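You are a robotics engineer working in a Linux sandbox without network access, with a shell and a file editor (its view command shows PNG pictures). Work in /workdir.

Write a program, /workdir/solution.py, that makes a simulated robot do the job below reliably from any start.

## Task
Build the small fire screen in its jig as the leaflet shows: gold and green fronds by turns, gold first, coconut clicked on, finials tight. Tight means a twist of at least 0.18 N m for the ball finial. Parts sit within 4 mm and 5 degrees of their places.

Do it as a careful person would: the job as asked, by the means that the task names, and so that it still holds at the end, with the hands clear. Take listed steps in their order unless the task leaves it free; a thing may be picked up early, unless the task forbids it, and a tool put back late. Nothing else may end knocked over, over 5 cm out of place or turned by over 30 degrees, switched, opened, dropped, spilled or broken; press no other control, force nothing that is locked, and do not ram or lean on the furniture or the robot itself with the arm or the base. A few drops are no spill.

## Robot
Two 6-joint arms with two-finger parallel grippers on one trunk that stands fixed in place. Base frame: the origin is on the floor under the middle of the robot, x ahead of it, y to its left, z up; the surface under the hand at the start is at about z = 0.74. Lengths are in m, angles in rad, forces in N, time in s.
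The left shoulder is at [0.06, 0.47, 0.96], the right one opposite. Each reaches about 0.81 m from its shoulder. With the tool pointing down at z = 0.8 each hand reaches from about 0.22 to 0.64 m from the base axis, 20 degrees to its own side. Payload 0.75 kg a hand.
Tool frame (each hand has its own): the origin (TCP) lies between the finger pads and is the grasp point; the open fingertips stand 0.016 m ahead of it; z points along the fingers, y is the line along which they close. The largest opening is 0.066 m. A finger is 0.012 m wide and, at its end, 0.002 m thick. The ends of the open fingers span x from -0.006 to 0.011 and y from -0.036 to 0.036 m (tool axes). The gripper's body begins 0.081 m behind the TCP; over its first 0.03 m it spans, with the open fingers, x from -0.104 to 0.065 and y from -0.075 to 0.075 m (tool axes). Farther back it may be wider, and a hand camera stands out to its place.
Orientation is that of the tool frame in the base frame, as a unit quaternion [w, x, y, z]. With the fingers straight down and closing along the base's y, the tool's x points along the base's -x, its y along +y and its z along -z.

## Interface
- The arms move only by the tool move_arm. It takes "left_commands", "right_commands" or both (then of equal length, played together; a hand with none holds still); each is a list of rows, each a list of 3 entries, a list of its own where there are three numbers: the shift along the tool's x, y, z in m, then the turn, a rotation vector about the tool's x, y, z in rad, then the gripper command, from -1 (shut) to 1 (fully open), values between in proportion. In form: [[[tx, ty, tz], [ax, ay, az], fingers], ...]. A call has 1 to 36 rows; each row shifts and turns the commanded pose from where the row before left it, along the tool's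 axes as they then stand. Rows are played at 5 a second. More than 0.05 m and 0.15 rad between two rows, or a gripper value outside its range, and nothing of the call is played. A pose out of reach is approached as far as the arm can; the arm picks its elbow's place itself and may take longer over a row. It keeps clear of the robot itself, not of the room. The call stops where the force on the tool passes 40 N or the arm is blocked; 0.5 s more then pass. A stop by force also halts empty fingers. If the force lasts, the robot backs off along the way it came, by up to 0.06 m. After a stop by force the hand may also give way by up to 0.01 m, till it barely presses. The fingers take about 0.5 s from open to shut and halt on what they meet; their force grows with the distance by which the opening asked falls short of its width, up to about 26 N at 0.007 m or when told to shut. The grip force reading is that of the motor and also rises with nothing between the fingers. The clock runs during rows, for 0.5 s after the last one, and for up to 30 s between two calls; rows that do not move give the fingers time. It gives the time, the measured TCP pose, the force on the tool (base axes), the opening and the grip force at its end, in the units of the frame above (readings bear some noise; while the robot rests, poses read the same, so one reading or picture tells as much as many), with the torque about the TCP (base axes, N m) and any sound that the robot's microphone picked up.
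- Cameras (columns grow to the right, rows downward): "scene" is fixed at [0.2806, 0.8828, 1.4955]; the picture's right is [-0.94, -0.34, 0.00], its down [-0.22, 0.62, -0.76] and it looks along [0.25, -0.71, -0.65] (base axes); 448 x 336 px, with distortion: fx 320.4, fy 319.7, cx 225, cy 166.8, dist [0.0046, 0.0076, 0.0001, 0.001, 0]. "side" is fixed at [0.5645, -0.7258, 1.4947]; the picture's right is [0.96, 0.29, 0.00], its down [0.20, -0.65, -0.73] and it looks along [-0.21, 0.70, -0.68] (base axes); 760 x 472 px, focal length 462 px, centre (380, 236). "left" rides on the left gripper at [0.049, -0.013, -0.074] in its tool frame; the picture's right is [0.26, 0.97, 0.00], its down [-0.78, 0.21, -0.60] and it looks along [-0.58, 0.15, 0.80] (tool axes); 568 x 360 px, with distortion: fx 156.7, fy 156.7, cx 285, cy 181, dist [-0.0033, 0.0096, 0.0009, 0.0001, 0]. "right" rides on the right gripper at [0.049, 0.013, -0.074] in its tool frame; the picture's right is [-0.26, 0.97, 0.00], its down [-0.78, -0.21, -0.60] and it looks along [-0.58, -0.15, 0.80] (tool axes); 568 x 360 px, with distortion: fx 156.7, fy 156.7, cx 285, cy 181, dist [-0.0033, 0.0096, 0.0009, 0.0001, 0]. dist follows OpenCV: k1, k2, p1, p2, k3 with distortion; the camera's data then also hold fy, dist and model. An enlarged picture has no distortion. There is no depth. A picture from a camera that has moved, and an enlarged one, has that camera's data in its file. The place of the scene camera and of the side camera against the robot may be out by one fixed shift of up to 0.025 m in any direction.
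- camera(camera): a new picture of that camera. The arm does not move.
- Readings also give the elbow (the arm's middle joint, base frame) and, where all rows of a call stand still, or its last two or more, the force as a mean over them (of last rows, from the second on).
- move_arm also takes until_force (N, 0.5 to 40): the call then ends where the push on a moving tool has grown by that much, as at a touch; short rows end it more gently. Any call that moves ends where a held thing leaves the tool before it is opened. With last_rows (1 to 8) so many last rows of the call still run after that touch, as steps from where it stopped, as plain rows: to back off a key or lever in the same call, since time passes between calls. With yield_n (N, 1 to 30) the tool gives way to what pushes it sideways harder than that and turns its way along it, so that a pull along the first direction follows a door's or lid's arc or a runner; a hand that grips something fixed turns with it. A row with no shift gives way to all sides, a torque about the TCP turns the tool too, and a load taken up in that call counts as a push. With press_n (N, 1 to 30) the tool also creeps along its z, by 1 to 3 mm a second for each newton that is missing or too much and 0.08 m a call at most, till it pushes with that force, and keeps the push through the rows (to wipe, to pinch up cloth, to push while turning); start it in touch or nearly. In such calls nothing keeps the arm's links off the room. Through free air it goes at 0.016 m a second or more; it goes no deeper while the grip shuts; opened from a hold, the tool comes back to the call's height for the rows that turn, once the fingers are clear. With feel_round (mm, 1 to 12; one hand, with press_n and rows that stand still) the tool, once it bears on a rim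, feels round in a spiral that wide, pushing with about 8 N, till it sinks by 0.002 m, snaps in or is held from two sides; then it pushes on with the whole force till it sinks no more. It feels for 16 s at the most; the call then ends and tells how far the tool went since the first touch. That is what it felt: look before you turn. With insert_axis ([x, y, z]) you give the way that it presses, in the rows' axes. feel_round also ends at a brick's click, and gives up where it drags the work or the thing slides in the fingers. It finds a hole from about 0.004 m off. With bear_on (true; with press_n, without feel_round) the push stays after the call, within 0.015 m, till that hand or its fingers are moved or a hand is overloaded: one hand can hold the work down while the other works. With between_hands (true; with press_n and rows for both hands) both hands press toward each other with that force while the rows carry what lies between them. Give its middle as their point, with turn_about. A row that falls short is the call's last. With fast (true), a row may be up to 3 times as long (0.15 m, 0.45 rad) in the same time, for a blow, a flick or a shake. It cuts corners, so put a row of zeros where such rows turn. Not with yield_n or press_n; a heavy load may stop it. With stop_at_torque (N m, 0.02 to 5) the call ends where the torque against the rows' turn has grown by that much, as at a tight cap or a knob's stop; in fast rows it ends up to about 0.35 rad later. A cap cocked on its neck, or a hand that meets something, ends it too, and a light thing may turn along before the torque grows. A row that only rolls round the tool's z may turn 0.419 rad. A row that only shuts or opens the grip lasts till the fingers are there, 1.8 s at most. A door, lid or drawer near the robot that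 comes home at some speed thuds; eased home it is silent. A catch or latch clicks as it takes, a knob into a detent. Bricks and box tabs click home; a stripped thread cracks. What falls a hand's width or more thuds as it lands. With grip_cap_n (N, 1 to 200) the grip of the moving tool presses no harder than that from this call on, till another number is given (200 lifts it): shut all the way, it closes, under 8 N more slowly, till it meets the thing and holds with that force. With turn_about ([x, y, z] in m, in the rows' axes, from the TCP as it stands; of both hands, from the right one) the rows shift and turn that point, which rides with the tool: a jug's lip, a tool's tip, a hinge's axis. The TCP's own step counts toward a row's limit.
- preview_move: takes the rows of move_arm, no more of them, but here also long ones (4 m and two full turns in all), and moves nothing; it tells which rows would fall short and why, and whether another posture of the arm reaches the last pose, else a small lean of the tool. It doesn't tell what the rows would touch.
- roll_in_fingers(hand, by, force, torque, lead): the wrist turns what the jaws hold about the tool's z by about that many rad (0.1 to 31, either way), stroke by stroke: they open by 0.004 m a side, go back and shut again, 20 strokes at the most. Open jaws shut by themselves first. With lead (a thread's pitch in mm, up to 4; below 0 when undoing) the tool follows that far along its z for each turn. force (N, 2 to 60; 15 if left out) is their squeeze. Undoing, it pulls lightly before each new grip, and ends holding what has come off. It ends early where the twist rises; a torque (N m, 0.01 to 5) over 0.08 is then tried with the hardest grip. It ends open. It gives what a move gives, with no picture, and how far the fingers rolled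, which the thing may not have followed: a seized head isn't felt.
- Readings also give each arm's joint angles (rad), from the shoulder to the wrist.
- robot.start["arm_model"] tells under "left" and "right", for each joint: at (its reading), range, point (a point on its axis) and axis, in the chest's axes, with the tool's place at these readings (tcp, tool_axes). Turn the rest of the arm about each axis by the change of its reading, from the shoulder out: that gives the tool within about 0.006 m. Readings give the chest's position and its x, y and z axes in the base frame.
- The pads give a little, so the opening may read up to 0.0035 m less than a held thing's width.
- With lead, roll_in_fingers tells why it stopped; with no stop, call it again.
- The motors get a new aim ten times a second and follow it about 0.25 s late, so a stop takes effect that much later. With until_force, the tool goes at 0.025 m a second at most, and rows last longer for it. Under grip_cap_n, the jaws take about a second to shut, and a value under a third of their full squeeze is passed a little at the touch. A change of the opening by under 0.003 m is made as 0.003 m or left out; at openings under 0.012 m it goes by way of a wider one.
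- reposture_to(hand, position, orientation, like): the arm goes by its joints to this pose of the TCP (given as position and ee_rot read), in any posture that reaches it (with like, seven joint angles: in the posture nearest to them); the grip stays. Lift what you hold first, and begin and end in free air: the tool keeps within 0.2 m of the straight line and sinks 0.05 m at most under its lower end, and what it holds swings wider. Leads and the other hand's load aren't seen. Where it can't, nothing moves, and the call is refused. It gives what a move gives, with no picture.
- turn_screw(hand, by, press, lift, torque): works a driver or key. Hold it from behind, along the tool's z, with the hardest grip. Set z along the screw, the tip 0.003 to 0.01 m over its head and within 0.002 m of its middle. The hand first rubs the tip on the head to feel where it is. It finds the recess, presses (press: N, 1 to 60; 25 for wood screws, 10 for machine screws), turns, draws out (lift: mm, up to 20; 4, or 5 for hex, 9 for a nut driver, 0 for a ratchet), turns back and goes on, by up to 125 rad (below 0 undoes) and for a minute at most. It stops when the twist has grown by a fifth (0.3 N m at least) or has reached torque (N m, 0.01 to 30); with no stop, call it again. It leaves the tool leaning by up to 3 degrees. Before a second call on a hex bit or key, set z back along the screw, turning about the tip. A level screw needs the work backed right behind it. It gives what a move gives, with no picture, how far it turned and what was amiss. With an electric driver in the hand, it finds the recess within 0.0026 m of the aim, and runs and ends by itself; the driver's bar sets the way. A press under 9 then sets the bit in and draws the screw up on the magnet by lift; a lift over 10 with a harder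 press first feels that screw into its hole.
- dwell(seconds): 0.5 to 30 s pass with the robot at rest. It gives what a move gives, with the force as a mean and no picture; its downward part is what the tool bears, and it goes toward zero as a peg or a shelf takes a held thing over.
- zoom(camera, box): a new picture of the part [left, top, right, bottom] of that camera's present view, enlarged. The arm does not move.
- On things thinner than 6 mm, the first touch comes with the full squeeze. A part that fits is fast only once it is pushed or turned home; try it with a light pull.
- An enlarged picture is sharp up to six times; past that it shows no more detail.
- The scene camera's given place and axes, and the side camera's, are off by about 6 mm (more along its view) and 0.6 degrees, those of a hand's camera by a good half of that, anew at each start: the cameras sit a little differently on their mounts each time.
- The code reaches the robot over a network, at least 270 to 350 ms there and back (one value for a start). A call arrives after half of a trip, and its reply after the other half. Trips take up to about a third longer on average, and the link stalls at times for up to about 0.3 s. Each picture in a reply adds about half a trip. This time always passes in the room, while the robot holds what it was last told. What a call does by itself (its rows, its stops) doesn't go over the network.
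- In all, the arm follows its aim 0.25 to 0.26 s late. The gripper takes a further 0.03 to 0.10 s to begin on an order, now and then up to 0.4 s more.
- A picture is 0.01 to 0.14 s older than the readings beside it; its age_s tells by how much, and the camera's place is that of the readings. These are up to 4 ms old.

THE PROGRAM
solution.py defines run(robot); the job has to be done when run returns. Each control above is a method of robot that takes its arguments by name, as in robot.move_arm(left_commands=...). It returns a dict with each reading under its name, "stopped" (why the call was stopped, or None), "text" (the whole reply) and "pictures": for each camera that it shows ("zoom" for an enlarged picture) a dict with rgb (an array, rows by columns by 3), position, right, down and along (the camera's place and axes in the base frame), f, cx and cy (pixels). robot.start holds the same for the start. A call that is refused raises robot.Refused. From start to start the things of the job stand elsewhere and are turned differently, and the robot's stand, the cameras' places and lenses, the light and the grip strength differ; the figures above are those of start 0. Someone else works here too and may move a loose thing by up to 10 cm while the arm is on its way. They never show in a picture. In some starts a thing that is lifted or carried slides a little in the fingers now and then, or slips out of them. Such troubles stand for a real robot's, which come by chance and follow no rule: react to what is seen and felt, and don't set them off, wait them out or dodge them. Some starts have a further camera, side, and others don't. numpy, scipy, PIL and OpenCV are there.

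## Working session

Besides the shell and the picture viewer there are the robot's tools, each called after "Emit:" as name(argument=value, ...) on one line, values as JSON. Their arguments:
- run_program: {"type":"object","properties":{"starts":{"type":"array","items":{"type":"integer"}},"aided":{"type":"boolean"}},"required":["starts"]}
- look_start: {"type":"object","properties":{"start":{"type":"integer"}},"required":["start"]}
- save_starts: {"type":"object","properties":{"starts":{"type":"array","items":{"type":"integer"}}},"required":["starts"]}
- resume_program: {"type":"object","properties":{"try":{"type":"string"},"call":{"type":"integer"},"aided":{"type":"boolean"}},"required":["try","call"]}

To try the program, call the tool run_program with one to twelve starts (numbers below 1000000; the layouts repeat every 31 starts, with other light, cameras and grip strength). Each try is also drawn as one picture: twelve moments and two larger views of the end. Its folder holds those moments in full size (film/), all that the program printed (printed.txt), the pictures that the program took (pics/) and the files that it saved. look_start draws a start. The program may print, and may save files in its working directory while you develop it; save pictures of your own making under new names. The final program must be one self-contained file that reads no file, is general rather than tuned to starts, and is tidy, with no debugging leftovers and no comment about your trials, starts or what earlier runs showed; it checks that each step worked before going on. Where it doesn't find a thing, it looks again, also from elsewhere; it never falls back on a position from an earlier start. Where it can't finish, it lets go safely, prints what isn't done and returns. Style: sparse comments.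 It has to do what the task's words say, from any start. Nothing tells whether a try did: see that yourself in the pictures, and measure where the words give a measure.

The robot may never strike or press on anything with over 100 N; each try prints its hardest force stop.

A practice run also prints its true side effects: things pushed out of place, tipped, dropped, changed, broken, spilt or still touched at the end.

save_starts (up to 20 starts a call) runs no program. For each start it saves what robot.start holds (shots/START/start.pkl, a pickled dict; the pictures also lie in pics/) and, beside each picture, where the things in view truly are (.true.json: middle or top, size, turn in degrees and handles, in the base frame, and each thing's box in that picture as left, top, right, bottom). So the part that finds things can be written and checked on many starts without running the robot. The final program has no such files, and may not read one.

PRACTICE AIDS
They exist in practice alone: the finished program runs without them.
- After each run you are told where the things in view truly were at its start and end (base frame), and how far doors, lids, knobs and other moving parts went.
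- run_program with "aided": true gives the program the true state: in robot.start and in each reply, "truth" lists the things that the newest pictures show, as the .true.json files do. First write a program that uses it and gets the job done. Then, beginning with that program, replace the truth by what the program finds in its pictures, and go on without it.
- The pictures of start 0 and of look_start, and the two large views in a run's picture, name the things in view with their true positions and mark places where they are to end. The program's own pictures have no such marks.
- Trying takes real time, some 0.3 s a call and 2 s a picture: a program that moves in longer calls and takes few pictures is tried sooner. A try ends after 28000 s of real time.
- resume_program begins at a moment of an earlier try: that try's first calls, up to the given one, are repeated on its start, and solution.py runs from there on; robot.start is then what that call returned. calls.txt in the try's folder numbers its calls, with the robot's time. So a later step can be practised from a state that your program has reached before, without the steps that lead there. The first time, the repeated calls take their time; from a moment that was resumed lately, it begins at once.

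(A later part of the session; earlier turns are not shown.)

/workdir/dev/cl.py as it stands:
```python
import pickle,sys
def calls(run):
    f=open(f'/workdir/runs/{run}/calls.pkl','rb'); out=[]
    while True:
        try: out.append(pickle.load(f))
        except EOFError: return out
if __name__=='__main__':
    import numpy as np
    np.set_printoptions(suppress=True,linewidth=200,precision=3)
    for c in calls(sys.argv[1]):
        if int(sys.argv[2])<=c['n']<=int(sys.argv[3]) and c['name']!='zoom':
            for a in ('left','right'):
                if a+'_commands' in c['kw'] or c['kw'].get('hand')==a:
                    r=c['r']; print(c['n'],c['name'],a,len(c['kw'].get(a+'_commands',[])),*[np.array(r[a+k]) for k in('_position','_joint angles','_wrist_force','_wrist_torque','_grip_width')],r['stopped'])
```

Emit:
run_program(starts=[43,44,45,46,47], aided=true)

```text
start 43: the program ran to its end; ended at 1253 s after 634 calls; force stops 0; side effects: none; picture: runs/011_start43/film.png
truly, at the start (base frame, m): socketed copper rail middle [0.384, 0.126, 0.796], turned -92.0 degrees; plain copper rail middle [0.315, 0.128, 0.782], turned -92.0 degrees; arched foot middle [0.597, -0.424, 0.787], turned -101.0 degrees; copper upright middle [0.53, -0.315, 0.875], turned -90.0 degrees; arched foot middle [0.396, -0.485, 0.752], turned -161.0 degrees; copper upright middle [0.58, -0.37, 0.875], turned -90.0 degrees; brass mesh panel middle [0.506, 0.608, 0.859], turned 0.0 degrees; palm trunk middle [0.372, 0.516, 0.75], turned 123.0 degrees; drooping gold frond middle [0.609, 0.381, 0.813], turned -88.0 degrees; arching gold frond middle [0.543, 0.402, 0.799], turned -87.0 degrees; rising gold frond middle [0.471, 0.403, 0.794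], turned -88.0 degrees; upright gold frond middle [0.408, 0.382, 0.816], turned -87.0 degrees; drooping green frond middle [0.642, -0.138, 0.813], turned -79.0 degrees; arching green frond middle [0.582, -0.174, 0.799], turned -79.0 degrees; rising green frond middle [0.513, -0.191, 0.794], turned -79.0 degrees; upright green frond middle [0.446, -0.185, 0.816], turned -79.0 degrees
truly, at the end (base frame, m): socketed copper rail middle [0.513, 0.11, 0.814], turned -90.0 degrees; plain copper rail middle [0.535, 0.11, 1.026], turned 90.0 degrees; arched foot middle [0.535, -0.05, 0.797], turned -90.0 degrees; copper upright middle [0.535, 0.27, 0.935], turned 49.0 degrees; arched foot middle [0.535, 0.27, 0.797], turned 90.0 degrees; copper upright middle [0.535, -0.05, 0.935], turned -172.0 degrees; brass mesh panel middle [0.535, 0.109, 0.917], turned -90.0 degrees; palm trunk middle [0.372, 0.516, 0.75], turned 123.0 degrees; drooping gold frond middle [0.609, 0.381, 0.813], turned -88.0 degrees; arching gold frond middle [0.543, 0.402, 0.799], turned -87.0 degrees; rising gold frond middle [0.471, 0.403, 0.794], turned -88.0 degrees; upright gold frond middle [0.408, 0.382, 0.816], turned -87.0 degrees; drooping green frond middle [0.642, -0.138, 0.813], turned -79.0 degrees; arching green frond middle [0.582, -0.174, 0.799], turned -79.0 degrees; rising green frond middle [0.513, -0.191, 0.794], turned -79.0 degrees; upright green frond middle [0.446, -0.185, 0.816], turned -79.0 degrees

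start 44: the program ran to its end; ended at 173 s after 136 calls; force stops 0; side effects: none; picture: runs/011_start44/film.png
truly, at the start (base frame, m): socketed copper rail middle [0.374, 0.159, 0.796], turned -91.0 degrees; plain copper rail middle [0.306, 0.16, 0.782], turned -91.0 degrees; arched foot middle [0.725, -0.331, 0.796], turned -96.0 degrees; copper upright middle [0.574, -0.292, 0.875], turned -85.0 degrees; arched foot middle [0.479, -0.452, 0.755], turned -64.0 degrees; copper upright middle [0.628, -0.343, 0.875], turned -85.0 degrees; brass mesh panel middle [0.443, 0.626, 0.859], turned 1.0 degrees; palm trunk middle [0.485, 0.196, 0.759], turned 69.0 degrees; drooping gold frond middle [0.596, 0.411, 0.813], turned -92.0 degrees; arching gold frond middle [0.532, 0.437, 0.799], turned -92.0 degrees; rising gold frond middle [0.461, 0.443, 0.794], turned -92.0 degrees; upright gold frond middle [0.396, 0.427, 0.816], turned -92.0 degrees; drooping green frond middle [0.628, -0.131, 0.813], turned -94.0 degrees; arching green frond middle [0.562, -0.151, 0.799], turned -94.0 degrees; rising green frond middle [0.491, -0.15, 0.794], turned -94.0 degrees; upright green frond middle [0.427, -0.128, 0.816], turned -94.0 degrees
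truly, at the end (base frame, m): socketed copper rail middle [0.374, 0.159, 0.796], turned -91.0 degrees; plain copper rail middle [0.306, 0.16, 0.782], turned -91.0 degrees; arched foot middle [0.725, -0.331, 0.796], turned -96.0 degrees; copper upright middle [0.574, -0.292, 0.875], turned -85.0 degrees; arched foot middle [0.535, 0.32, 0.797], turned -90.0 degrees; copper upright middle [0.628, -0.343, 0.875], turned -85.0 degrees; brass mesh panel middle [0.443, 0.626, 0.859], turned 1.0 degrees; palm trunk middle [0.485, 0.196, 0.759], turned 69.0 degrees; drooping gold frond middle [0.596, 0.411, 0.813], turned -92.0 degrees; arching gold frond middle [0.532, 0.437, 0.799], turned -92.0 degrees; rising gold frond middle [0.461, 0.443, 0.794], turned -92.0 degrees; upright gold frond middle [0.396, 0.427, 0.816], turned -92.0 degrees; drooping green frond middle [0.628, -0.131, 0.813], turned -94.0 degrees; arching green frond middle [0.562, -0.151, 0.799], turned -94.0 degrees; rising green frond middle [0.491, -0.15, 0.794], turned -94.0 degrees; upright green frond middle [0.427, -0.128, 0.816], turned -94.0 degrees
a move was stopped: the foot slipped out
no grip brings the foot to its place
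no grip brings the foot to its place
no grip brings the foot to its place
no grip brings the foot to its place
no grip brings the foot to its place

start 45: the program ran to its end; ended at 966 s after 517 calls; force stops 0; side effects: fs finial1 is still touched; picture: runs/011_start45/film.png
truly, at the start (base frame, m): socketed copper rail middle [0.439, 0.06, 0.796], turned -90.0 degrees; plain copper rail middle [0.37, 0.06, 0.782], turned -90.0 degrees; arched foot middle [0.54, -0.503, 0.787], turned -87.0 degrees; copper upright middle [0.604, -0.366, 0.875], turned -88.0 degrees; arched foot middle [0.404, -0.402, 0.796], turned 53.0 degrees; copper upright middle [0.655, -0.42, 0.875], turned -88.0 degrees; brass mesh panel middle [0.512, 0.519, 0.859], turned -3.0 degrees; palm trunk middle [0.539, 0.169, 0.762], turned -75.0 degrees; drooping gold frond middle [0.639, 0.319, 0.813], turned -91.0 degrees; arching gold frond middle [0.575, 0.345, 0.799], turned -91.0 degrees; rising gold frond middle [0.504, 0.35, 0.794], turned -91.0 degrees; upright gold frond middle [0.439, 0.334, 0.816], turned -91.0 degrees; drooping green frond middle [0.719, -0.207, 0.813], turned -90.0 degrees; arching green frond middle [0.653, -0.231, 0.799], turned -90.0 degrees; rising green frond middle [0.582, -0.234, 0.794], turned -90.0 degrees; upright green frond middle [0.518, -0.216, 0.816], turned -90.0 degrees
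truly, at the end (base frame, m): socketed copper rail middle [0.563, 0.06, 0.814], turned -90.0 degrees; plain copper rail middle [0.572, 0.058, 1.04], turned -87.0 degrees; arched foot middle [0.585, -0.1, 0.797], turned -90.0 degrees; copper upright middle [0.571, 0.223, 0.961], turned 70.0 degrees; arched foot middle [0.585, 0.22, 0.797], turned 90.0 degrees; copper upright middle [0.582, -0.101, 0.936], turned -94.0 degrees; brass mesh panel middle [0.583, 0.06, 0.917], turned -90.0 degrees; palm trunk middle [0.505, 0.63, 0.75], turned 126.0 degrees; drooping gold frond middle [0.639, 0.319, 0.813], turned -91.0 degrees; arching gold frond middle [0.575, 0.345, 0.799], turned -91.0 degrees; rising gold frond middle [0.504, 0.35, 0.794], turned -91.0 degrees; upright gold frond middle [0.439, 0.334, 0.816], turned -91.0 degrees; drooping green frond middle [0.719, -0.207, 0.813], turned -90.0 degrees; arching green frond middle [0.653, -0.231, 0.799], turned -90.0 degrees; rising green frond middle [0.582, -0.234, 0.794], turned -90.0 degrees; upright green frond middle [0.518, -0.216, 0.816], turned -90.0 degrees
a move was stopped: stopped in row 19 (left hand): the held thing left the tool; the commanded pose is now the measured one
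the finial does not go in
no grip brings the finial to its place
no grip brings the finial to its place

start 46: the program ran to its end; ended at 666 s after 441 calls; force stops 3, the hardest at 45 N; side effects: none; picture: runs/011_start46/film.png
truly, at the start (base frame, m): socketed copper rail middle [0.372, 0.062, 0.796], turned -91.0 degrees; plain copper rail middle [0.304, 0.062, 0.782], turned -91.0 degrees; arched foot middle [0.381, -0.364, 0.805], turned -98.0 degrees; copper upright middle [0.515, -0.382, 0.875], turned -98.0 degrees; arched foot middle [0.443, -0.494, 0.796], turned -45.0 degrees; copper upright middle [0.557, -0.443, 0.875], turned -98.0 degrees; brass mesh panel middle [0.515, 0.533, 0.859], turned 3.0 degrees; palm trunk middle [0.615, 0.096, 0.76], turned 134.0 degrees; drooping gold frond middle [0.587, 0.347, 0.813], turned -91.0 degrees; arching gold frond middle [0.522, 0.372, 0.799], turned -91.0 degrees; rising gold frond middle [0.451, 0.377, 0.794], turned -91.0 degrees; upright gold frond middle [0.386, 0.359, 0.816], turned -91.0 degrees; drooping green frond middle [0.576, -0.202, 0.813], turned -88.0 degrees; arching green frond middle [0.512, -0.227, 0.799], turned -89.0 degrees; rising green frond middle [0.441, -0.233, 0.794], turned -89.0 degrees; upright green frond middle [0.376, -0.216, 0.816], turned -89.0 degrees
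truly, at the end (base frame, m): socketed copper rail middle [0.514, 0.061, 0.814], turned -90.0 degrees; plain copper rail middle [0.3, 0.029, 0.782], turned -92.0 degrees; arched foot middle [0.535, 0.22, 0.797], turned 90.0 degrees; copper upright middle [0.515, -0.382, 0.875], turned -98.0 degrees; arched foot middle [0.535, -0.1, 0.797], turned 90.0 degrees; copper upright middle [0.557, -0.443, 0.875], turned -98.0 degrees; brass mesh panel middle [0.515, 0.533, 0.859], turned 3.0 degrees; palm trunk middle [0.495, -0.012, 0.894], turned -90.0 degrees; drooping gold frond middle [0.462, 0.01, 0.828], turned -92.0 degrees; arching gold frond middle [0.396, 0.037, 0.832], turned -92.0 degrees; rising gold frond middle [0.327, 0.044, 0.847], turned -92.0 degrees; upright gold frond middle [0.495, 0.033, 0.887], turned -90.0 degrees; drooping green frond middle [0.505, -0.069, 0.914], turned -96.0 degrees; arching green frond middle [0.445, -0.093, 0.884], turned -96.0 degrees; rising green frond middle [0.379, -0.094, 0.858], turned -96.0 degrees; upright green frond middle [0.314, -0.068, 0.851], turned -96.0 degrees
a move was stopped: the socketed rail slipped out
the trunk has moved
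a move was stopped: the drooping gold frond slipped out
the drooping gold frond has moved
the drooping gold frond has moved
a move was stopped: the drooping green frond slipped out
the drooping green frond is not where it was expected
a move was stopped: stopped in row 29 (right hand): the force on the tool passed its limit at 40 N (the readings are from after the stop); the commanded pose is now the measured one
a move was stopped: stopped in row 31 (right hand): the force on the tool passed its limit at 45 N (the readings are from after the stop); the commanded pose is now the measured one
a move was stopped: stopped in row 31 (right hand): the force on the tool passed its limit at 40 N (the readings are from after the stop); the commanded pose is now the measured one

start 47: the program ran to its end; ended at 1069 s after 584 calls; force stops 0; side effects: none; picture: runs/011_start47/film.png
truly, at the start (base frame, m): socketed copper rail middle [0.389, 0.21, 0.796], turned -90.0 degrees; plain copper rail middle [0.32, 0.21, 0.782], turned -90.0 degrees; arched foot middle [0.572, -0.369, 0.796], turned 161.0 degrees; copper upright middle [0.605, -0.259, 0.875], turned -105.0 degrees; arched foot middle [0.404, -0.17, 0.767], turned 64.0 degrees; copper upright middle [0.639, -0.325, 0.875], turned -105.0 degrees; brass mesh panel middle [0.447, 0.692, 0.859], turned 15.0 degrees; palm trunk middle [0.585, 0.352, 0.762], turned 52.0 degrees; drooping gold frond middle [0.601, 0.493, 0.813], turned -86.0 degrees; arching gold frond middle [0.535, 0.513, 0.799], turned -86.0 degrees; rising gold frond middle [0.463, 0.512, 0.794], turned -86.0 degrees; upright gold frond middle [0.4, 0.49, 0.816], turned -86.0 degrees; drooping green frond middle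 [0.635, -0.064, 0.813], turned -92.0 degrees; arching green frond middle [0.569, -0.086, 0.799], turned -92.0 degrees; rising green frond middle [0.498, -0.087, 0.794], turned -92.0 degrees; upright green frond middle [0.434, -0.067, 0.816], turned -92.0 degrees
truly, at the end (base frame, m): socketed copper rail middle [0.514, 0.21, 0.814], turned -90.0 degrees; plain copper rail middle [0.319, 0.21, 0.782], turned -90.0 degrees; arched foot middle [0.535, 0.05, 0.797], turned -90.0 degrees; copper upright middle [0.605, -0.259, 0.875], turned -105.0 degrees; arched foot middle [0.535, 0.37, 0.797], turned 90.0 degrees; copper upright middle [0.639, -0.325, 0.875], turned -105.0 degrees; brass mesh panel middle [0.447, 0.692, 0.859], turned 15.0 degrees; palm trunk middle [0.486, 0.149, 0.801], turned -75.0 degrees; drooping gold frond middle [0.471, 0.18, 0.777], turned -76.0 degrees; arching gold frond middle [0.493, 0.226, 0.796], turned -78.0 degrees; rising gold frond middle [0.44, 0.277, 0.766], turned -76.0 degrees; upright gold frond middle [0.428, 0.461, 0.817], turned -90.0 degrees; drooping green frond middle [0.484, 0.145, 0.81], turned -79.0 degrees; arching green frond middle [0.517, 0.141, 0.84], turned -78.0 degrees; rising green frond middle [0.498, -0.087, 0.794], turned -92.0 degrees; upright green frond middle [0.434, -0.067, 0.816], turned -92.0 degrees
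a move was stopped: the trunk slipped out
a move was stopped: the arching gold frond slipped out
the rising gold frond is not where it was expected
the rising gold frond does not sit in its place
the rising gold frond is not where it was expected
the rising gold frond does not sit in its place
```

```bash
cd /workdir; ./lg 011_start43 "plan panel" 75 170 | grep -v "travel"
```

```text
203 plan panel [3.51] ['fit left at [0, 0, 198] tilt 43>42 lee 0.25 0.32 q4 0.4 1.3']
207 look panel [sl] [-0.6 0.4 0.1] [0. -0.3 -0.3] panel:0.97/1883 panel rac:0.93/851
208 glide 0.0 [-0.9 0. -1.] [-0.2 0.5 0.5] [-3.7 -0.7 -0.7] [-0.04 0.09 -0.06] 
209 grip panel 4.7 4.8
210 glide 2 [-0.5 0.4 1.2] [-0.1 -0.2 0.] [0.4 0.6 -7.5] [0.02 -0.08 0.05] 
212 look panel [sl] [1.8 0.4 0.7] [0.4 -0.2 -0.1] panel:0.98/2365 panel rac:0.86/1148
216 look panel [ssl] [-1.2 -1.6 -0.3] [-0.2 0.5 0.1] panel:0.94/1720 socketed :0.81/2158 foot:0.82/285 jig:0.87/2191
217 glide 0.0 [-0.7 -1.1 -2.7] [0. 0.4 -0.2] [-4.6 1.7 -5.7] [-0.06 0.04 -0.02] 
220 look panel [sls] [0.9 -0. 0.3] [-0.2 -0.3 -0.] panel:0.96/1906 socketed :0.82/2523 foot:0.86/185 jig:0.87/2006
220 lean 1.5 False [-0.47 0.56 0.97 -0.6 1.21 1.12]
221 glide 0.0 [-0.3 0.3 -5.7] [0.4 0.6 -0.1] [-4.5 2.1 -5.2] [0.03 -0.09 0.07] 
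221 lean 1.5 True [-0.47 0.61 0.88 -0.63 1.31 1.2]
221 lean 1.5 True [-0.47 0.61 0.9 -0.63 1.31 1.21]
222 glide 0.0 [0. 1.6 7.3] [-0.3 -0.5 0.] [2.1 -0.9 -3.5] [0.12 0.02 -0.03] 
224 look panel [ss] [-1.1 -0.1 0.2] [0.4 0.5 0.2] panel:0.94/1220 socketed :0.90/2068 foot:0.90/153 jig:0.94/1319
224 lean 1.0 True [-0.46 0.6 0.92 -0.64 1.3 1.23]
225 glide 0.0 [0.7 0.2 0.4] [0.2 -0.1 0.3] [5.4 -2.8 -3.7] [0.11 -0.01 -0.06] 
225 lean 1.0 True [-0.46 0.6 0.92 -0.64 1.3 1.23]
225 lean 1.0 True [-0.46 0.6 0.95 -0.65 1.27 1.25]
226 glide 0 [0.7 0.4 2.] [-0.1 -0.3 -0.] [6. -3.6 -3.1] [0.09 0.02 -0.01] 
226 level 0 17.0
226 lean 0.75 True [-0.46 0.61 0.95 -0.65 1.27 1.26]
227 glide -3 [1.1 0.4 -6.4] [0.2 0.2 -0.1] [1.4 0.1 -2.6] [0.09 0.05 -0.02] 
227 level 0 4.1
228 glide -3 [0.5 0.5 -1.3] [-0.2 0.1 -0.1] [-5.9 1.9 -3.5] [0.25 -0.03 0.05] 
228 level 0 -1.3
228 lean -0.25 True [-0.45 0.63 0.94 -0.66 1.27 1.26]
229 glide 0.0 [0.9 0.1 0.1] [-0.2 0. 0.1] [-4.8 3.8 -2.9] [0.08 0.06 -0.02] 
231 look panel [ss] [-0.8 -0.9 -0.3] [0.1 0.2 0.2] panel:1.00/636 socketed :0.88/1790 foot:0.88/182 jig:0.91/1503
231 misfit [-1.57 1.52 0.78] [0. -1.5 -1.6] [-0. 0.7 0.3]
233 glide 0.0 [1. 1.1 -0.6] [-0.1 0. -0.] [0.6 -0.6 -2.3] [-0.02 -0.06 0.05] 
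235 look panel [ss] [-0.7 0.4 -0.2] [0. -0.5 -0.1] panel:0.98/836 socketed :0.92/1644 foot:0.81/176 jig:0.93/1499
235 misfit [-1.69 1.37 0.25] [-0.7 -1.2 -1.7] [0. 0.2 0.1]
236 ===== panel call 236
236 plan plain rail [1.85] ['fit left at [0, 0, 12] tilt 29>30 lee 0.36 0.37 q4 1.6 1.1']
239 look plain rail [lr] [0.6 -0.1 0.4] [0.2 -0.1 0.] plain rai:0.81/2108 rail rack:0.99/1638
240 glide 0.0 [0.5 -1.2 0.7] [-0.1 0.1 -0.2] [3.8 -4.5 -2.1] [0.1 0.04 -0.02] 
241 grip plain rail 21.2 21.8
242 glide 2 [-1. -1.4 2.1] [-0.3 -0.1 -0.1] [0.7 -1.2 -5.5] [-0.08 -0.09 -0.01] 
244 look plain rail [lr] [-1.9 -1. 1.5] [-0. 5.7 -0.] plain rai:0.89/2008 rail rack:0.98/1294 jig:0.73/823
248 look plain rail [lrs] [0.1 -1.4 -1.6] [-0.1 2.6 0.1] plain rai:0.73/2129 upright:0.90/425 foot:0.88/207 jig:0.86/759 upright:0.85/660 foot:0.69/52
249 glide 0.0 [0.3 1.3 -0.5] [-0.1 0.3 0.] [7.3 -6.1 0.] [0.06 0.06 0.] 
251 look plain rail [lr] [-0.6 0.1 0.] [-0.2 0.3 -0.1] plain rai:0.73/1195 upright:0.76/84 jig:0.82/360 upright:0.87/476 foot:0.75/48
252 glide 0 [0.1 0.7 -0.8] [0. -0.1 -0.1] [7.4 -5. -0.3] [0.08 0.14 0.] 
252 level 0 28.2
253 glide -3 [-0.8 -0.6 -0.4] [0. 0.1 0.1] [4.1 -4.6 -0.4] [0.09 0.07 -0.01] 
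253 level 0 19.8
254 glide -3 [0.1 -0.4 -2.5] [0.1 0.4 0.1] [5.7 -4.7 0.4] [-0.01 0.05 -0.01] 
254 level 0 5.3
255 glide -3 [0.9 0.3 0.7] [-0. -0.3 -0.] [5.5 -3.6 1.3] [0.1 0.09 0.05] 
255 level 0 0.8
256 glide 0.0 [-0.1 -0.9 0.1] [-0.1 -0.2 -0.] [-1.4 2.9 -3.4] [0.11 -0.05 -0.01] 
258 look plain rail [ls] [-0. -1.2 0.2] [-0.3 1.6 0.2] plain rai:0.70/1115 upright:0.97/401 foot:0.90/198 jig:0.78/987 upright:0.90/120 foot:0.62/84
260 look plain rail [lsrs] [-0.1 -0.5 -0.2] [-0.1 2. 0.1] plain rai:0.80/2007 upright:0.97/488 foot:0.93/198 jig:0.77/1015 upright:0.95/737 foot:0.83/192
260 misfit [0.44 0.59 1.75] [-0.3 -0.5 0.4] [-0.1 1.8 -0.]
262 glide 0.0 [-0.5 -1.8 3.2] [-0.3 -0.2 -0.1] [1.3 -1.3 -1.6] [-0.08 -0.05 -0.02] 
264 look plain rail [ls] [-0.6 0.9 0.4] [0. -3.3 0.1] plain rai:0.66/1181 upright:0.97/467 foot:0.93/219 jig:0.83/988 upright:0.91/140 foot:0.58/76
266 look plain rail [lsrs] [-0.7 1.5 -0.4] [0.1 -2.7 0.1] plain rai:0.76/2294 upright:0.96/556 foot:0.90/219 jig:0.80/1042 upright:0.92/760 foot:0.78/180
266 misfit [0. 0.28 0.92] [-0. -0.3 0.] [-0. -0.9 0.]
267 ===== plain rail call 267
267 plan finial [2.3] ['fit left at [0, 0, 28] tilt 25>24 lee 0.26 0.50 q4 0.7 1.2']
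267 plan finial [inf 4.25] ['lay down right at [0, 0, 28] tilt 2>2 lee 0.50 0.33 q4 0.7 1.2', 'fit left at [0, 0, 28] tilt 22>24 lee 0.43 0.50 q4 0.8 1.2']
270 look finial [ls] [0. -0.2 0.3] [0. 0.3 0.6] finial:0.95/1072 rail rack:1.00/1282 green rac:0.90/340
271 glide 0.0 [0.6 -1.2 1.5] [-0.1 0. -0.4] [-2.5 5.1 1.3] [0.03 0. -0.01] 
272 glide 0.0 [1.1 -1.5 1.5] [-0.2 -0.2 -0.3] [2.3 -6.6 -2.4] [-0.07 0.05 0.02] 
273 glide 0.0 [0.7 -0.5 0.8] [-0.1 -0.2 -0.3] [3.2 -7.2 -1.3] [0.08 0.03 -0.01] 
274 grip finial 25.6 26.6
275 glide 0 [-0.7 1.1 -1.3] [0.3 0.1 -0.1] [0.6 -0.2 -3.1] [-0.06 -0.06 -0.03] 
277 look finial [ls] [-1.1 -0.3 0.6] [-0.1 -0.2 -5.] finial:0.92/1057 rail rack:0.99/1230 green rac:0.81/294
```

View /workdir/runs/011_start43/film.png

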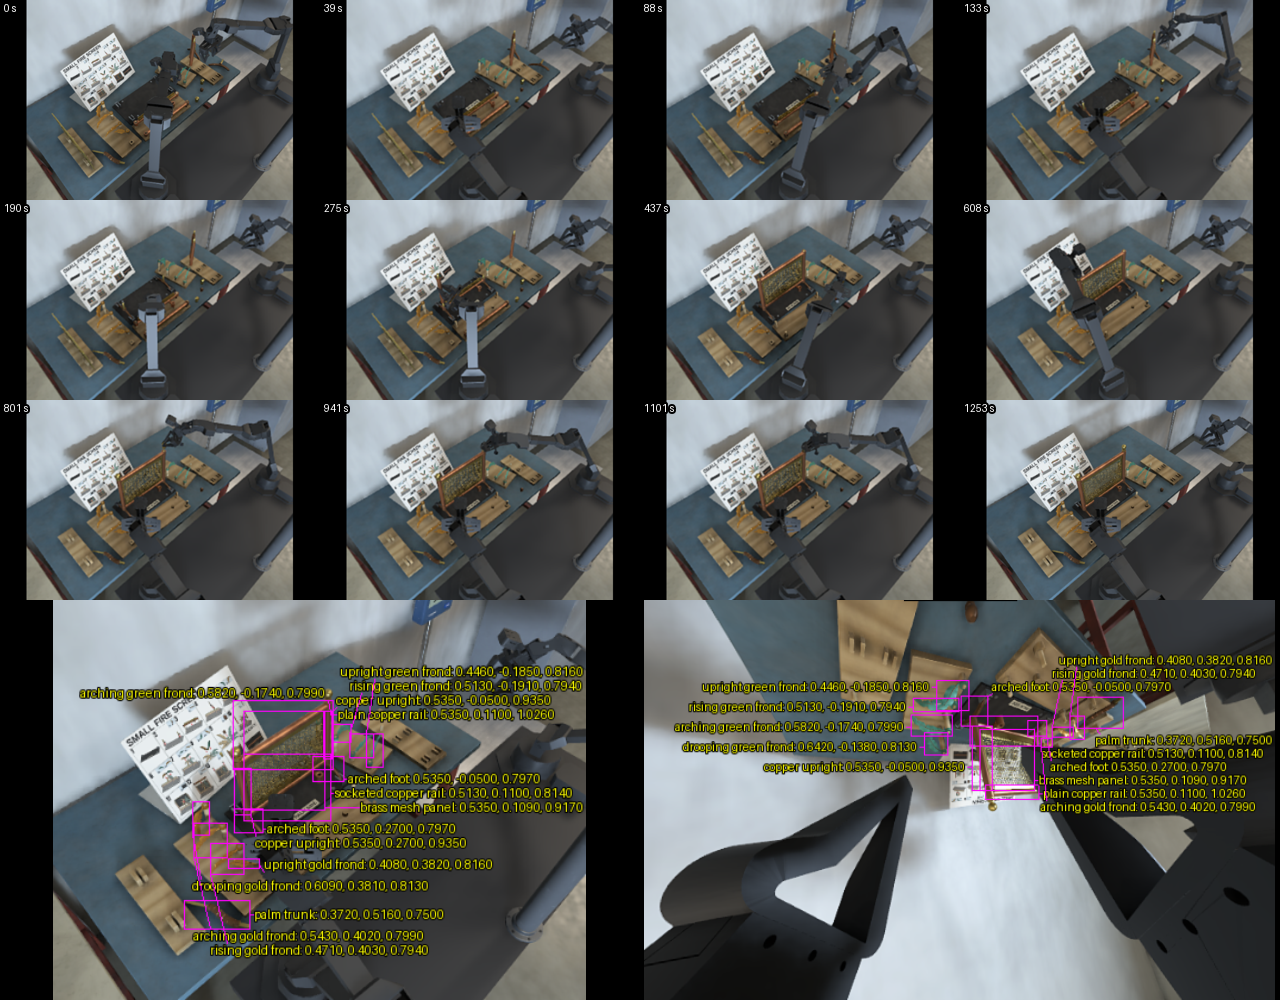

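```bash
cd /workdir; for r in 43 45; do ./lg 011_start$r "plan finial" 2000 170 | grep -E "stroke|misfit|STOP|TROUB|=====" | sed -E 's/^[0-9]+ misfit \[([-0-9.]+) ([-0-9.]+) ([-0-9.]+).*/h\1,\2,\3/' | tr '\n' ' ' | sed -E 's/ ([0-9]+) stroke/\n\1/g' | awk 'NR<22 || NR%3==0' | cut -c1-150; echo; done
```

```text
h8.93,0.12,0.33
291 138 138 25.2 23.2 [-0.02 0.04 0.01] [-0.03 0.01 -0.01] h8.52,0.23,0.68
297 138 138 25.6 13.1 [-0.01 -0.17 0.08] [0.09 0.03 0.01] h8.2,0.14,0.57
304 138 138 25.9 13.4 [0.01 -0.12 0.09] [-0.01 0.01 0.01] h7.81,0.08,0.6
310 138 138 25.2 13.2 [0.08 -0.12 0.05] [-0.08 -0.05 0.02] h7.32,0.44,0.64
316 138 138 25.9 12.8 [0. -0.23 0.07] [0.01 -0.09 0.05] h6.9,0.45,0.76
322 138 138 25.6 13.0 [0.04 -0.08 0.07] [-0.03 -0.1 0.03] h6.38,0.4,0.99
328 138 138 25.6 13.8 [0.03 -0.1 0.08] [0.02 -0.08 0.04] h5.85,0.25,0.58
334 138 138 25.9 12.9 [-0.02 -0.12 0.05] [0.1 0.07 -0.02] h5.53,0.14,0.44
340 138 138 25.2 13.2 [-0.03 -0.2 0.08] [0.04 -0.08 0.03] h4.95,0.12,0.53
346 138 138 25.9 13.1 [0.04 -0.11 0.08] [-0.02 -0.05 0.01] h4.68,0.07,0.47
352 138 138 25.6 13.4 [0.03 -0.01 0.05] [-0.02 -0.07 0.06] h4.06,0.16,0.62
358 138 138 25.6 12.5 [0.01 -0.15 0.09] [-0.05 -0.01 -0.02] h3.53,0.29,0.94
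364 138 138 25.9 13.2 [-0.02 -0.06 0.07] [0.02 -0.1 0.06] h3.18,0.2,0.65
370 138 138 25.2 13.0 [-0.03 -0.17 0.05] [0. -0.06 0.04] h2.64,0.25,0.71
376 138 138 25.9 13.2 [-0.07 -0.25 0.06] [0.04 -0.02 0.] h2.15,0.29,0.73
382 138 138 25.6 13.1 [0. -0.06 0.14] [-0.03 -0.07 0.02] h1.81,0.08,0.3
388 138 138 23.0 12.7 [0.03 -0.13 0.19] [0.06 0. -0.01] h1.66,0.2,0.61
394 138 138 23.0 13.0 [-0.01 -0.14 0.23] [0.08 0.01 0.04] h1.65,0.23,0.42 h1.77,0.39,0.61 403 ===== finial call 403 h9.53,1.02,1.55
426 78 78 25.6 22.6 [0.18 -0.03 0.09] [0.01 -0.06 0.02] h9.2,1.28,1.67
433 78 78 25.6 12.9 [0.16 0.02 0.12] [0.07 -0.01 0.06] h8.96,1.33,1.88
453 78 78 25.2 13.9 [0.24 -0.02 0.12] [0.02 -0.06 0.04] h8.31,1.28,1.48
471 78 78 25.6 12.9 [0.24 -0.05 0.09] [0.03 -0.04 0.03] h7.78,1.63,1.7
490 78 78 25.9 12.3 [0.27 -0.09 0.11] [0.03 -0.08 0.] h6.85,1.58,1.76
511 78 78 25.9 13.2 [0.21 -0.03 0.11] [-0.02 -0.04 0.01] h5.99,1.4,1.81
531 78 78 25.6 13.0 [0.16 0.01 0.09] [0.02 -0.09 0.01] h5.3,1.19,1.35
549 78 78 25.6 13.1 [0.22 0.04 0.08] [0.05 0. 0.09] h4.68,0.44,1.42
567 78 78 25.6 13.2 [0.19 -0.04 0.13] [-0.02 -0.05 0.01] h3.71,0.45,1.46
585 78 78 25.6 12.5 [0.24 -0.08 0.1] [0.04 -0.05 -0.04] h3.,0.75,1.31
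604 78 78 24.1 13.7 [-0.01 -0.1 0.15] [-0.01 -0.01 0.03] h2.26,1.06,1.55
624 78 78 23.4 13.3 [0.08 -0.02 0.21] [0.05 -0.06 0.09] h2.27,0.6,1.86 h2.02,0.52,1.75 633 ===== finial call 633 

h9.18,0.82,1.59
356 126 126 25.1 26.0 [-0.07 -0.1 0.08] [0. -0.07 0.08] h8.42,0.07,0.89
363 126 126 25.1 25.9 [-0.03 -0.13 0.09] [0.02 0.01 0.04] h7.83,0.07,1.35
370 126 126 25.1 26.3 [-0.01 0. 0.12] [0. -0.07 0.08] h7.86,0.57,1.16
377 126 126 25.5 26.6 [-0.03 -0.12 0.06] [-0.02 0.08 -0.07] h7.46,0.73,1.22
383 126 126 25.5 26.0 [0.04 -0.22 0.12] [0. 0.05 -0.05] h7.09,1.,1.67
389 126 126 25.5 26.5 [-0.04 -0.19 0.1] [-0.02 -0.04 0.05] h6.6,0.85,1.57
395 126 126 25.1 26.1 [0.01 -0.19 0.08] [0.05 -0.02 0.02] h6.49,1.11,1.28
401 126 126 25.1 26.1 [0.02 -0.09 0.08] [-0.02 0.09 -0.08] h6.02,1.15,1.84
407 126 126 25.5 26.3 [-0.03 -0.08 0.08] [0.03 0.03 -0.03] h5.59,0.96,1.5
413 126 126 25.5 26.4 [-0.05 -0.1 0.04] [-0.05 -0.09 0.1] h5.13,0.98,1.31
419 126 126 25.5 25.3 [-0.02 -0.06 0.09] [-0.05 -0.05 0.08] h4.7,0.88,1.28
425 126 126 25.1 26.0 [-0.07 -0.03 0.14] [0.04 -0.03 0.1] h4.31,1.03,1.4
431 126 126 25.1 25.9 [-0.03 -0.02 0.09] [-0.03 -0.03 0.06] h3.94,0.89,1.14
437 126 126 25.1 25.7 [0.02 0.03 0.13] [-0.01 0.08 -0.1] h3.62,0.77,0.91
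444 126 126 25.1 26.0 [-0.03 -0.02 0.09] [-0.01 0.05 -0.06] h3.16,0.8,1.01
450 126 126 25.5 26.0 [-0.01 -0.01 0.09] [0.01 -0.03 0.06] h2.72,1.,1.27
456 126 126 25.5 26.0 [-0.03 -0.12 0.09] [0. 0.01 0.02] h2.12,1.25,1.52
462 126 126 23.2 25.9 [0.02 0.15 0.19] [-0.01 -0.05 0.06] h1.9,1.3,1.54 467 STOP move_arm stopped in row 19 (left hand): the held thing left the tool;
```

```bash
cd /workdir; ./lg 011_start43 "^.380 " 22 170 | grep -v "look\|misfit"; ./lg 011_start45 "^.455 " 24 170 | grep -v "misfit"; cd dev; python - <<'E'
from cl import calls
for r in('011_start43','011_start45'):
  last=None;o=[]
  for c in calls(r):
    t=[x for x in c['r'].get('truth') or [] if 'copper upright' in x['name']]
    if c['n']>280 and t:
        v=tuple((round(x['centre'][1],2),x['yaw']) for x in t)
        for k in v:
            if k not in [b for a,b in o[-3:]]: o.append((c['n'],k))
  print(r,o[:30])
print(calls('011_start43')[388]['r']['text'])
E
```

```text
455 glide -3 [0.7 2.2 -0.3] [0. -0.1 0.1] [-6.1 2.4 0.3] [-0.03 -0.12 0.09] 
456 stroke 126 126 25.5 26.0 [-0.03 -0.12 0.09] [0. 0.01 0.02]
457 glide 0.0 [-1.1 0.1 -0.1] [0.2 -0. -0.1] [-4.8 5.1 -0.4] [-0.06 0.03 -0.09] 
459 look finial [lr] [-0.1 0.1 -0.5] [-0.1 0.3 -0.] finial:0.98/760 upright:0.91/132
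461 glide -3 [-2.1 -4. -1.4] [-0.3 1.2 0.3] [-3.2 -1.3 1.5] [0.02 0.15 0.19] 
462 stroke 126 126 23.2 25.9 [0.02 0.15 0.19] [-0.01 -0.05 0.06]
463 glide 0.0 [-0.3 -0.5 0.4] [-0.2 0.1 -0.1] [-4. 5.9 -2.8] [-0.08 0. -0.08] 
465 look finial [lr] [-0.1 0. -0.2] [0.1 0.1 0.1] finial:0.98/762 upright:0.94/128
467 STOP move_arm stopped in row 19 (left hand): the held thing left the tool; the coanded pose is now the measured one
467 TROUBLE a move was stopped: stopped in row 19 (left hand): the held thing left the tool; the coanded pose is now the measured one
467 plan finial [inf 7.07] ['lay down right at [0, 0, 28] tilt 14>12 lee 0.45 0.37 q4 0.6 1.0', 'fit left at [0, 0, 28] tilt 40>37 lee 0.35 0.45 q4 0.9 1.0']
467 plan finial [1.71] ['fit left at [0, 0, 28] tilt 50>46 lee 0.56 0.52 q4 0.8 0.7']
468 travel left 3 19 [-1.8 1.3 -1.5] [0.1 0.4 -0.] [-0.63 0.19 1.38 0.57 0.88 -0.65]
470 look finial [ls] [1.1 0.6 0.7] [0.9 -0.2 1.3] finial:0.98/926 upright:0.97/143
471 glide 0.0 [-1.8 -0.3 3.4] [0. -0. 0.1] [-1.8 1.5 -0.6] [0.06 0.05 0.04] 
472 glide 0.0 [-2.1 -0.3 0.6] [0.3 0.1 0.] [1. -0.9 1.1] [0. 0.02 -0.02] 
473 glide 0.0 [-1.1 -0.7 1.6] [0.1 -0.1 0.] [-2.7 2. -0.7] [0.04 0.05 0.03] 
474 glide 0.0 [-1.1 -0.2 -0.2] [-0. 0.1 0.] [1.3 0.1 1.2] [0.1 0.03 0.07] 
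475 grip finial 25.1 26.6
476 glide 2 [-3.3 -2.1 -5.] [0.4 0.8 -0.3] [-1.9 -0.3 -9.1] [0.09 -0.04 -0.01] 
478 look finial [lr] [1.1 1. -0.5] [0.1 -1.4 -5.1] finial:0.87/722
479 travel left 3 11 [-3.6 -4.2 -7.5] [-0.5 1.6 0.7] [-0.43 0.28 1.31 -0.15 0.8 0.36]
482 look finial [lrs] [-3.4 5.2 1.2] [1.2 -2.8 0.3] finial:0.83/869 upright:0.41/360
011_start43 [(281, (0.27, 85.0)), (281, (-0.05, -117.0)), (287, (0.27, 86.0)), (290, (0.27, 82.0)), (296, (0.27, 76.0)), (296, (-0.05, -117.0)), (303, (0.27, 74.0)), (309, (0.27, 72.0)), (315, (0.27, 62.0)), (315, (-0.05, -117.0)), (321, (0.27, 60.0)), (327, (0.27, 59.0)), (333, (0.27, 58.0)), (333, (-0.05, -117.0)), (339, (0.27, 57.0)), (345, (0.27, 56.0)), (351, (0.27, 55.0)), (351, (-0.05, -117.0)), (357, (0.27, 53.0)), (363, (0.27, 52.0)), (369, (0.27, 51.0)), (369, (-0.05, -117.0)), (375, (0.27, 50.0)), (381, (0.27, 49.0)), (393, (-0.05, -116.0)), (421, (-0.05, -117.0)), (425, (-0.05, -124.0)), (426, (0.27, 49.0)), (432, (-0.05, -126.0)), (439, (-0.05, -127.0))]
011_start45 [(281, (0.22, 90.0)), (281, (-0.1, -93.0)), (285, (-0.1, -94.0)), (291, (-0.1, -95.0)), (292, (0.22, 90.0)), (296, (0.22, 91.0)), (299, (0.22, 92.0)), (299, (-0.1, -95.0)), (355, (0.22, 88.0)), (362, (0.22, 87.0)), (363, (0.22, 86.0)), (363, (-0.1, -95.0)), (369, (0.22, 85.0)), (376, (0.22, 83.0)), (382, (0.22, 82.0)), (382, (-0.1, -95.0)), (388, (0.22, 80.0)), (394, (0.22, 79.0)), (400, (0.22, 78.0)), (400, (-0.1, -95.0)), (406, (0.22, 77.0)), (412, (0.22, 76.0)), (418, (0.22, 75.0)), (418, (-0.1, -95.0)), (424, (0.22, 74.0)), (430, (0.22, 73.0)), (436, (0.22, 72.0)), (436, (-0.1, -95.0)), (443, (0.22, 69.0)), (449, (0.22, 67.0))]
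time_s: 743.0
left_position: [0.5353, 0.2656, 1.0714]
left_ee_rot: [0.127, 0.72, 0.67, -0.131]
left_wrist_force: [-3.7, 1.6, -1.5]
left_mean force: [-4.86, 1.05, -2.69]
left_wrist_torque: [0.06, 0.0, -0.01]
left_grip_width: 0.0378
left_gripper_force: 0.1
left_joint angles: [0.272, 0.541, 0.0, 0.789, 0.36, 1.717, -1.302]
left_elbow: [0.2579, 0.4148, 1.187]
right_position: [0.239, -0.3589, 1.0959]
right_ee_rot: [0.347, -0.343, 0.862, 0.138]
right_wrist_force: [1.2, 0.4, 0.5]
right_mean force: [0.16, 0.18, -0.07]
right_wrist_torque: [0.0, -0.02, 0.05]
right_grip_width: 0.0659
right_gripper_force: 0.1
right_joint angles: [0.201, -0.969, 0.0, 2.335, 0.417, 1.129, -0.611]
right_elbow: [-0.1489, -0.5129, 1.1791]
left joints allow a turn about the tool's z of: [1.745, -4.363]
chest position: [-0.0, 0.0001, 0.9599]
chest axes: [[1.0, 0.0, 0.0], [0.0, 1.0, 0.0], [0.0, 0.0, 1.0]]
```

```bash
cd /workdir; ./lg 011_start44 "===== foot" 24 150; ./lg 011_start46 "plan socketed" 200 170 | grep -vE "glide|level|misfit" | head -70
```

```text
136 ===== foot call 136
136 plan foot [inf inf inf] []
136 TROUBLE no grip brings the foot to its place
136 plan foot [inf inf inf] []
136 TROUBLE no grip brings the foot to its place
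136 plan foot [inf inf inf] []
136 TROUBLE no grip brings the foot to its place
136 plan foot [inf inf inf] []
136 TROUBLE no grip brings the foot to its place
136 plan foot [inf inf inf] []
136 TROUBLE no grip brings the foot to its place
136 ===== foot GAVE UP call 136
130 plan socketed rail [3.94] ['fit left at [0, 0, 12] tilt 29>29 lee 0.16 0.37 q4 0.4 0.7']
131 travel right 2 18 [0.8 0.1 1.2] [0.1 -0. -0.2] [0.13 -0.96 2.32 0.45 1.17 -0.73]
132 travel left 2 24 [1. -1. 0.5] [-0.2 -0.3 -0.2] [-0.81 0.44 1.83 -0.38 0.41 -2.04]
134 look socketed rail [lr] [-1.4 -0.9 1.8] [0.2 0.4 0.2] socketed :0.86/3744 rail rack:0.90/992
137 grip socketed rail 21.0 21.8
140 look socketed rail [lr] [0. 0.7 -0.8] [-0.1 0.7 0.] socketed :0.88/3337 rail rack:0.98/967 jig:0.95/1403
141 STOP move_arm stopped in row 6 (left hand): the held thing left the tool; the coanded pose is now the measured one
141 TROUBLE a move was stopped: the socketed rail slipped out
142 travel left 2 23 [-3.2 0.1 3.6] [-0.1 -0.3 0.1] [-0.12 -0.97 2.32 -0.52 1.15 0.7]
149 plan socketed rail [38.13] ['fit left at [0, -45, 12] tilt 25>24 lee 0.10 0.19 q4 1.2 1.0']
150 travel left 2 22 [-2.5 0.9 1.2] [-0.1 -0.3 -0.4] [-0.74 1.02 0.78 -0.44 1.29 0.89]
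152 look socketed rail [lr] [-0.6 -0.2 0.] [0. 0.2 0.1] socketed :0.86/3582 rail rack:0.89/1456 jig:0.82/1335
157 grip socketed rail 21.0 21.8
160 look socketed rail [lr] [-0.3 -2.1 0.4] [-0.5 1.1 0.] socketed :0.90/3364 rail rack:0.99/1373 jig:0.87/982
160 lean -4.0 True [-0.72 0.99 0.61 -0.17 1.19 0.89]
161 travel left 3 11 [-3.1 -0.9 -6.1] [0.3 -0.2 -0.5] [-0.73 0.98 0.65 -0.17 1.16 0.89]
164 look socketed rail [lsr] [1.6 1. -0.6] [-0.2 -0.5 -0.] socketed :0.86/4611 foot:0.89/768 jig:0.93/3564 foot:0.94/902
164 lean -1.0 True [-0.73 0.98 0.65 -0.14 1.14 0.89]
164 lean -1.0 True [-0.73 0.98 0.65 -0.14 1.13 0.89]
167 look socketed rail [ls] [0.1 -0. -0.8] [-0.5 -0.3 -0.1] socketed :0.91/3292 foot:0.73/247 jig:0.96/1955 foot:0.90/205
167 lean -0.5 True [-0.73 0.98 0.64 -0.13 1.14 0.88]
168 lean -0.5 True [-0.73 0.98 0.64 -0.13 1.14 0.88]
169 lean -0.5 True [-0.73 0.98 0.64 -0.13 1.14 0.88]
170 lean -0.75 True [-0.73 0.99 0.65 -0.13 1.12 0.89]
171 lean -0.5 True [-0.73 0.99 0.67 -0.13 1.1 0.89]
172 lean -0.25 True [-0.74 1. 0.7 -0.13 1.06 0.89]
173 lean 0.5 True [-0.74 1. 0.75 -0.12 1.01 0.89]
179 look socketed rail [ls] [0. 0.2 -0.7] [-0.2 0. -0.] socketed :0.90/3214 foot:0.90/320 jig:0.98/1914 foot:0.96/387
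183 look socketed rail [rl] [0.3 -0.7 -0.5] [0. -0. 0.] socketed :0.90/3243 foot:0.91/265 jig:0.88/2091 foot:0.91/629
184 ===== socketed rail call 184
184 plan trunk [16.08 inf] ['hand over left at [0, 30, 108] tilt 22>98 lee 0.06 0.49 q4 1.2 1.2', 'fit right at [0, 8, 40] tilt 99>67 lee 0.65 0.46 q4 0.9 0.7']
185 travel left 3 17 [-0.5 0. -0.8] [-0.3 0.8 -0.1] [-0.02 1.06 0.71 -0.37 1.23 1.46]
187 look trunk [ss] [1. 0.6 0.] [-0.1 -0.7 0.3] trunk:0.95/1200 gold rack:0.96/1444 easel:0.99/720
192 grip trunk 6.3 7.200000000000001
195 look trunk [ss] [-0.8 -0.5 -0.2] [-0.3 -1.6 0.6] trunk:0.98/1248 gold rack:0.94/1479 easel:0.99/732
196 travel left 3 33 [-1.4 0.1 -0.5] [0.2 0. -0.2] [-0.81 0.68 1.18 -1.87 1.21 0.98]
197 travel right 2 28 [1.8 -1.3 -1.3] [-0.3 0.5 -0.3] [1.19 -0.24 2.34 -2.25 0.94 -0.23]
199 look trunk [rs] [-3.1 -1.7 -2.6] [-1.6 3.1 -4.] trunk:0.59/1289 rail rack:0.87/157
201 look trunk [rssl] [-7.7 -5.7 -1.4] [0.6 0. -5.2] trunk:0.84/2456 green rac:0.81/104 rail rack:0.87/157
201 TROUBLE the trunk has moved
201 plan trunk [6.7] ['hand over left at [0, 30, 105] tilt 99>70 lee 0.47 0.54 q4 1.2 1.6', 'fit right at [0, 8, 40] tilt 71>74 lee 0.39 0.43 q4 1.5 0.9']
202 travel left 2 21 [-0.3 0.1 1.5] [-0.2 -0.7 0.] [-0.59 0.45 1.3 -1.21 1.59 -1.3]
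203 travel right 2 33 [3.2 0.1 1.7] [0.1 -0.2 0.1] [0.62 0.74 1. 1.23 1.57 -1.85]
205 look trunk [rs] [-1.2 -1.3 1.6] [-0.7 0.2 -0.2] trunk:0.96/1129 rail rack:0.97/481
208 grip trunk 20.7 21.2
211 travel left 2 23 [0.4 1.6 2.2] [0.1 -0.7 0.5] [-0.13 -0.97 2.33 -0.51 1.13 0.7]
212 travel right 2 11 [1.7 -1.9 0.6] [-0.4 0. 0.] [0.57 0.71 1.55 1.82 0.85 -2.36]
215 look trunk [rls] [0.3 -0.1 -0.2] [0.4 -0.3 -0.] trunk:0.85/2108 socketed :0.97/4219 foot:0.90/567 jig:0.90/1312
218 look trunk [rl] [-0.4 -0.4 -0.5] [-0.3 -0.2 -0.3] trunk:0.89/1445 socketed :0.99/2091 foot:0.74/108 jig:0.78/294
224 look trunk [rs] [-0.1 0.9 -0.8] [-0.2 0.3 -0.3] trunk:0.85/1221 socketed :0.81/3540 foot:0.93/461 jig:0.88/1340
228 look trunk [rs] [-0.4 0.2 -0.4] [-0.5 -0.8 0.3] trunk:0.93/1247 socketed :0.93/3561 foot:0.96/474 jig:0.91/1618
229 ===== trunk call 229
229 plan drooping gold frond [3.47] ['fit left at [-6, 27, -3] tilt 42>41 lee 0.46 0.46 q4 1.2 0.9']
230 travel right 2 18 [-0.6 -1.1 1.5] [0.2 0.1 0.1] [0.09 -0.97 2.32 0.48 1.19 -0.78]
231 travel left 2 16 [-0.7 -2.3 -0.1] [-0.3 0.3 0.3] [0.09 0.71 1.24 -0.76 1.31 1.67]
233 look drooping gold frond [ls] [-0.1 -0.5 0.2] [-0.3 0.9 -0.9] drooping :0.88/1176 gold rack:0.93/2983
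237 grip drooping gold frond 4.5 5.0
240 look drooping gold frond [ls] [-1.2 -0.6 -2.9] [6.6 1.9 -0.8] drooping :0.85/1176 gold rack:0.21/2840 panel rac:0.92/937
241 STOP move_arm stopped in row 12 (left hand): the held thing left the tool; the coanded pose is now the measured one
241 TROUBLE a move was stopped: the drooping gold frond slipped out
242 travel left 2 14 [-0.9 2.1 3.3] [-0. 0.4 0.] [-0.11 -0.96 2.31 -0.52 1.16 0.71]
252 plan drooping gold frond [11.36] ['hand over left at [-8, 35, -10] tilt 21>38 lee 0.69 0.65 q4 1.1 1.3', 'fit right at [0, 0, 4] tilt 60>70 lee 0.71 0.54 q4 0.9 0.7']
253 travel left 2 15 [-2.3 0.6 2.8] [-0.1 0.2 0.1] [-0.59 0.47 1.68 0.23 1.28 1.02]
255 look drooping gold frond [lr] [1.2 -0.3 -0.1] [-3.8 -1.4 0.7] drooping :0.71/1031 gold rack:0.01/2625 rail rack:0.89/641
257 grip drooping gold frond 4.2 5.0
260 look drooping gold frond [lr] [-0.9 -0.9 -1.3] [-2.1 -2. 0.4] drooping :0.71/545 gold rack:0.03/2535 rail rack:0.95/532
261 travel left 2 17 [0.4 2.4 -12.7] [2.1 1.4 0.8] [-0.84 0.18 1.45 -0.6 1.32 0.96]
262 travel right 2 13 [2.6 -0.5 -0.2] [0.3 -0.1 -0.] [0.79 0.13 1.66 1.13 1.02 -1.24]
264 look drooping gold frond [rl] [1.6 0.7 3.5] [-0.4 -0.5 0.9] drooping :0.30/1483 rail rack:0.02/656 jig:0.00/597
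265 look drooping gold frond [rls] [-0.4 0. 1.2] [2.5 3. 0.5] drooping :0.28/1652 rail rack:0.01/648 jig:0.00/578
```

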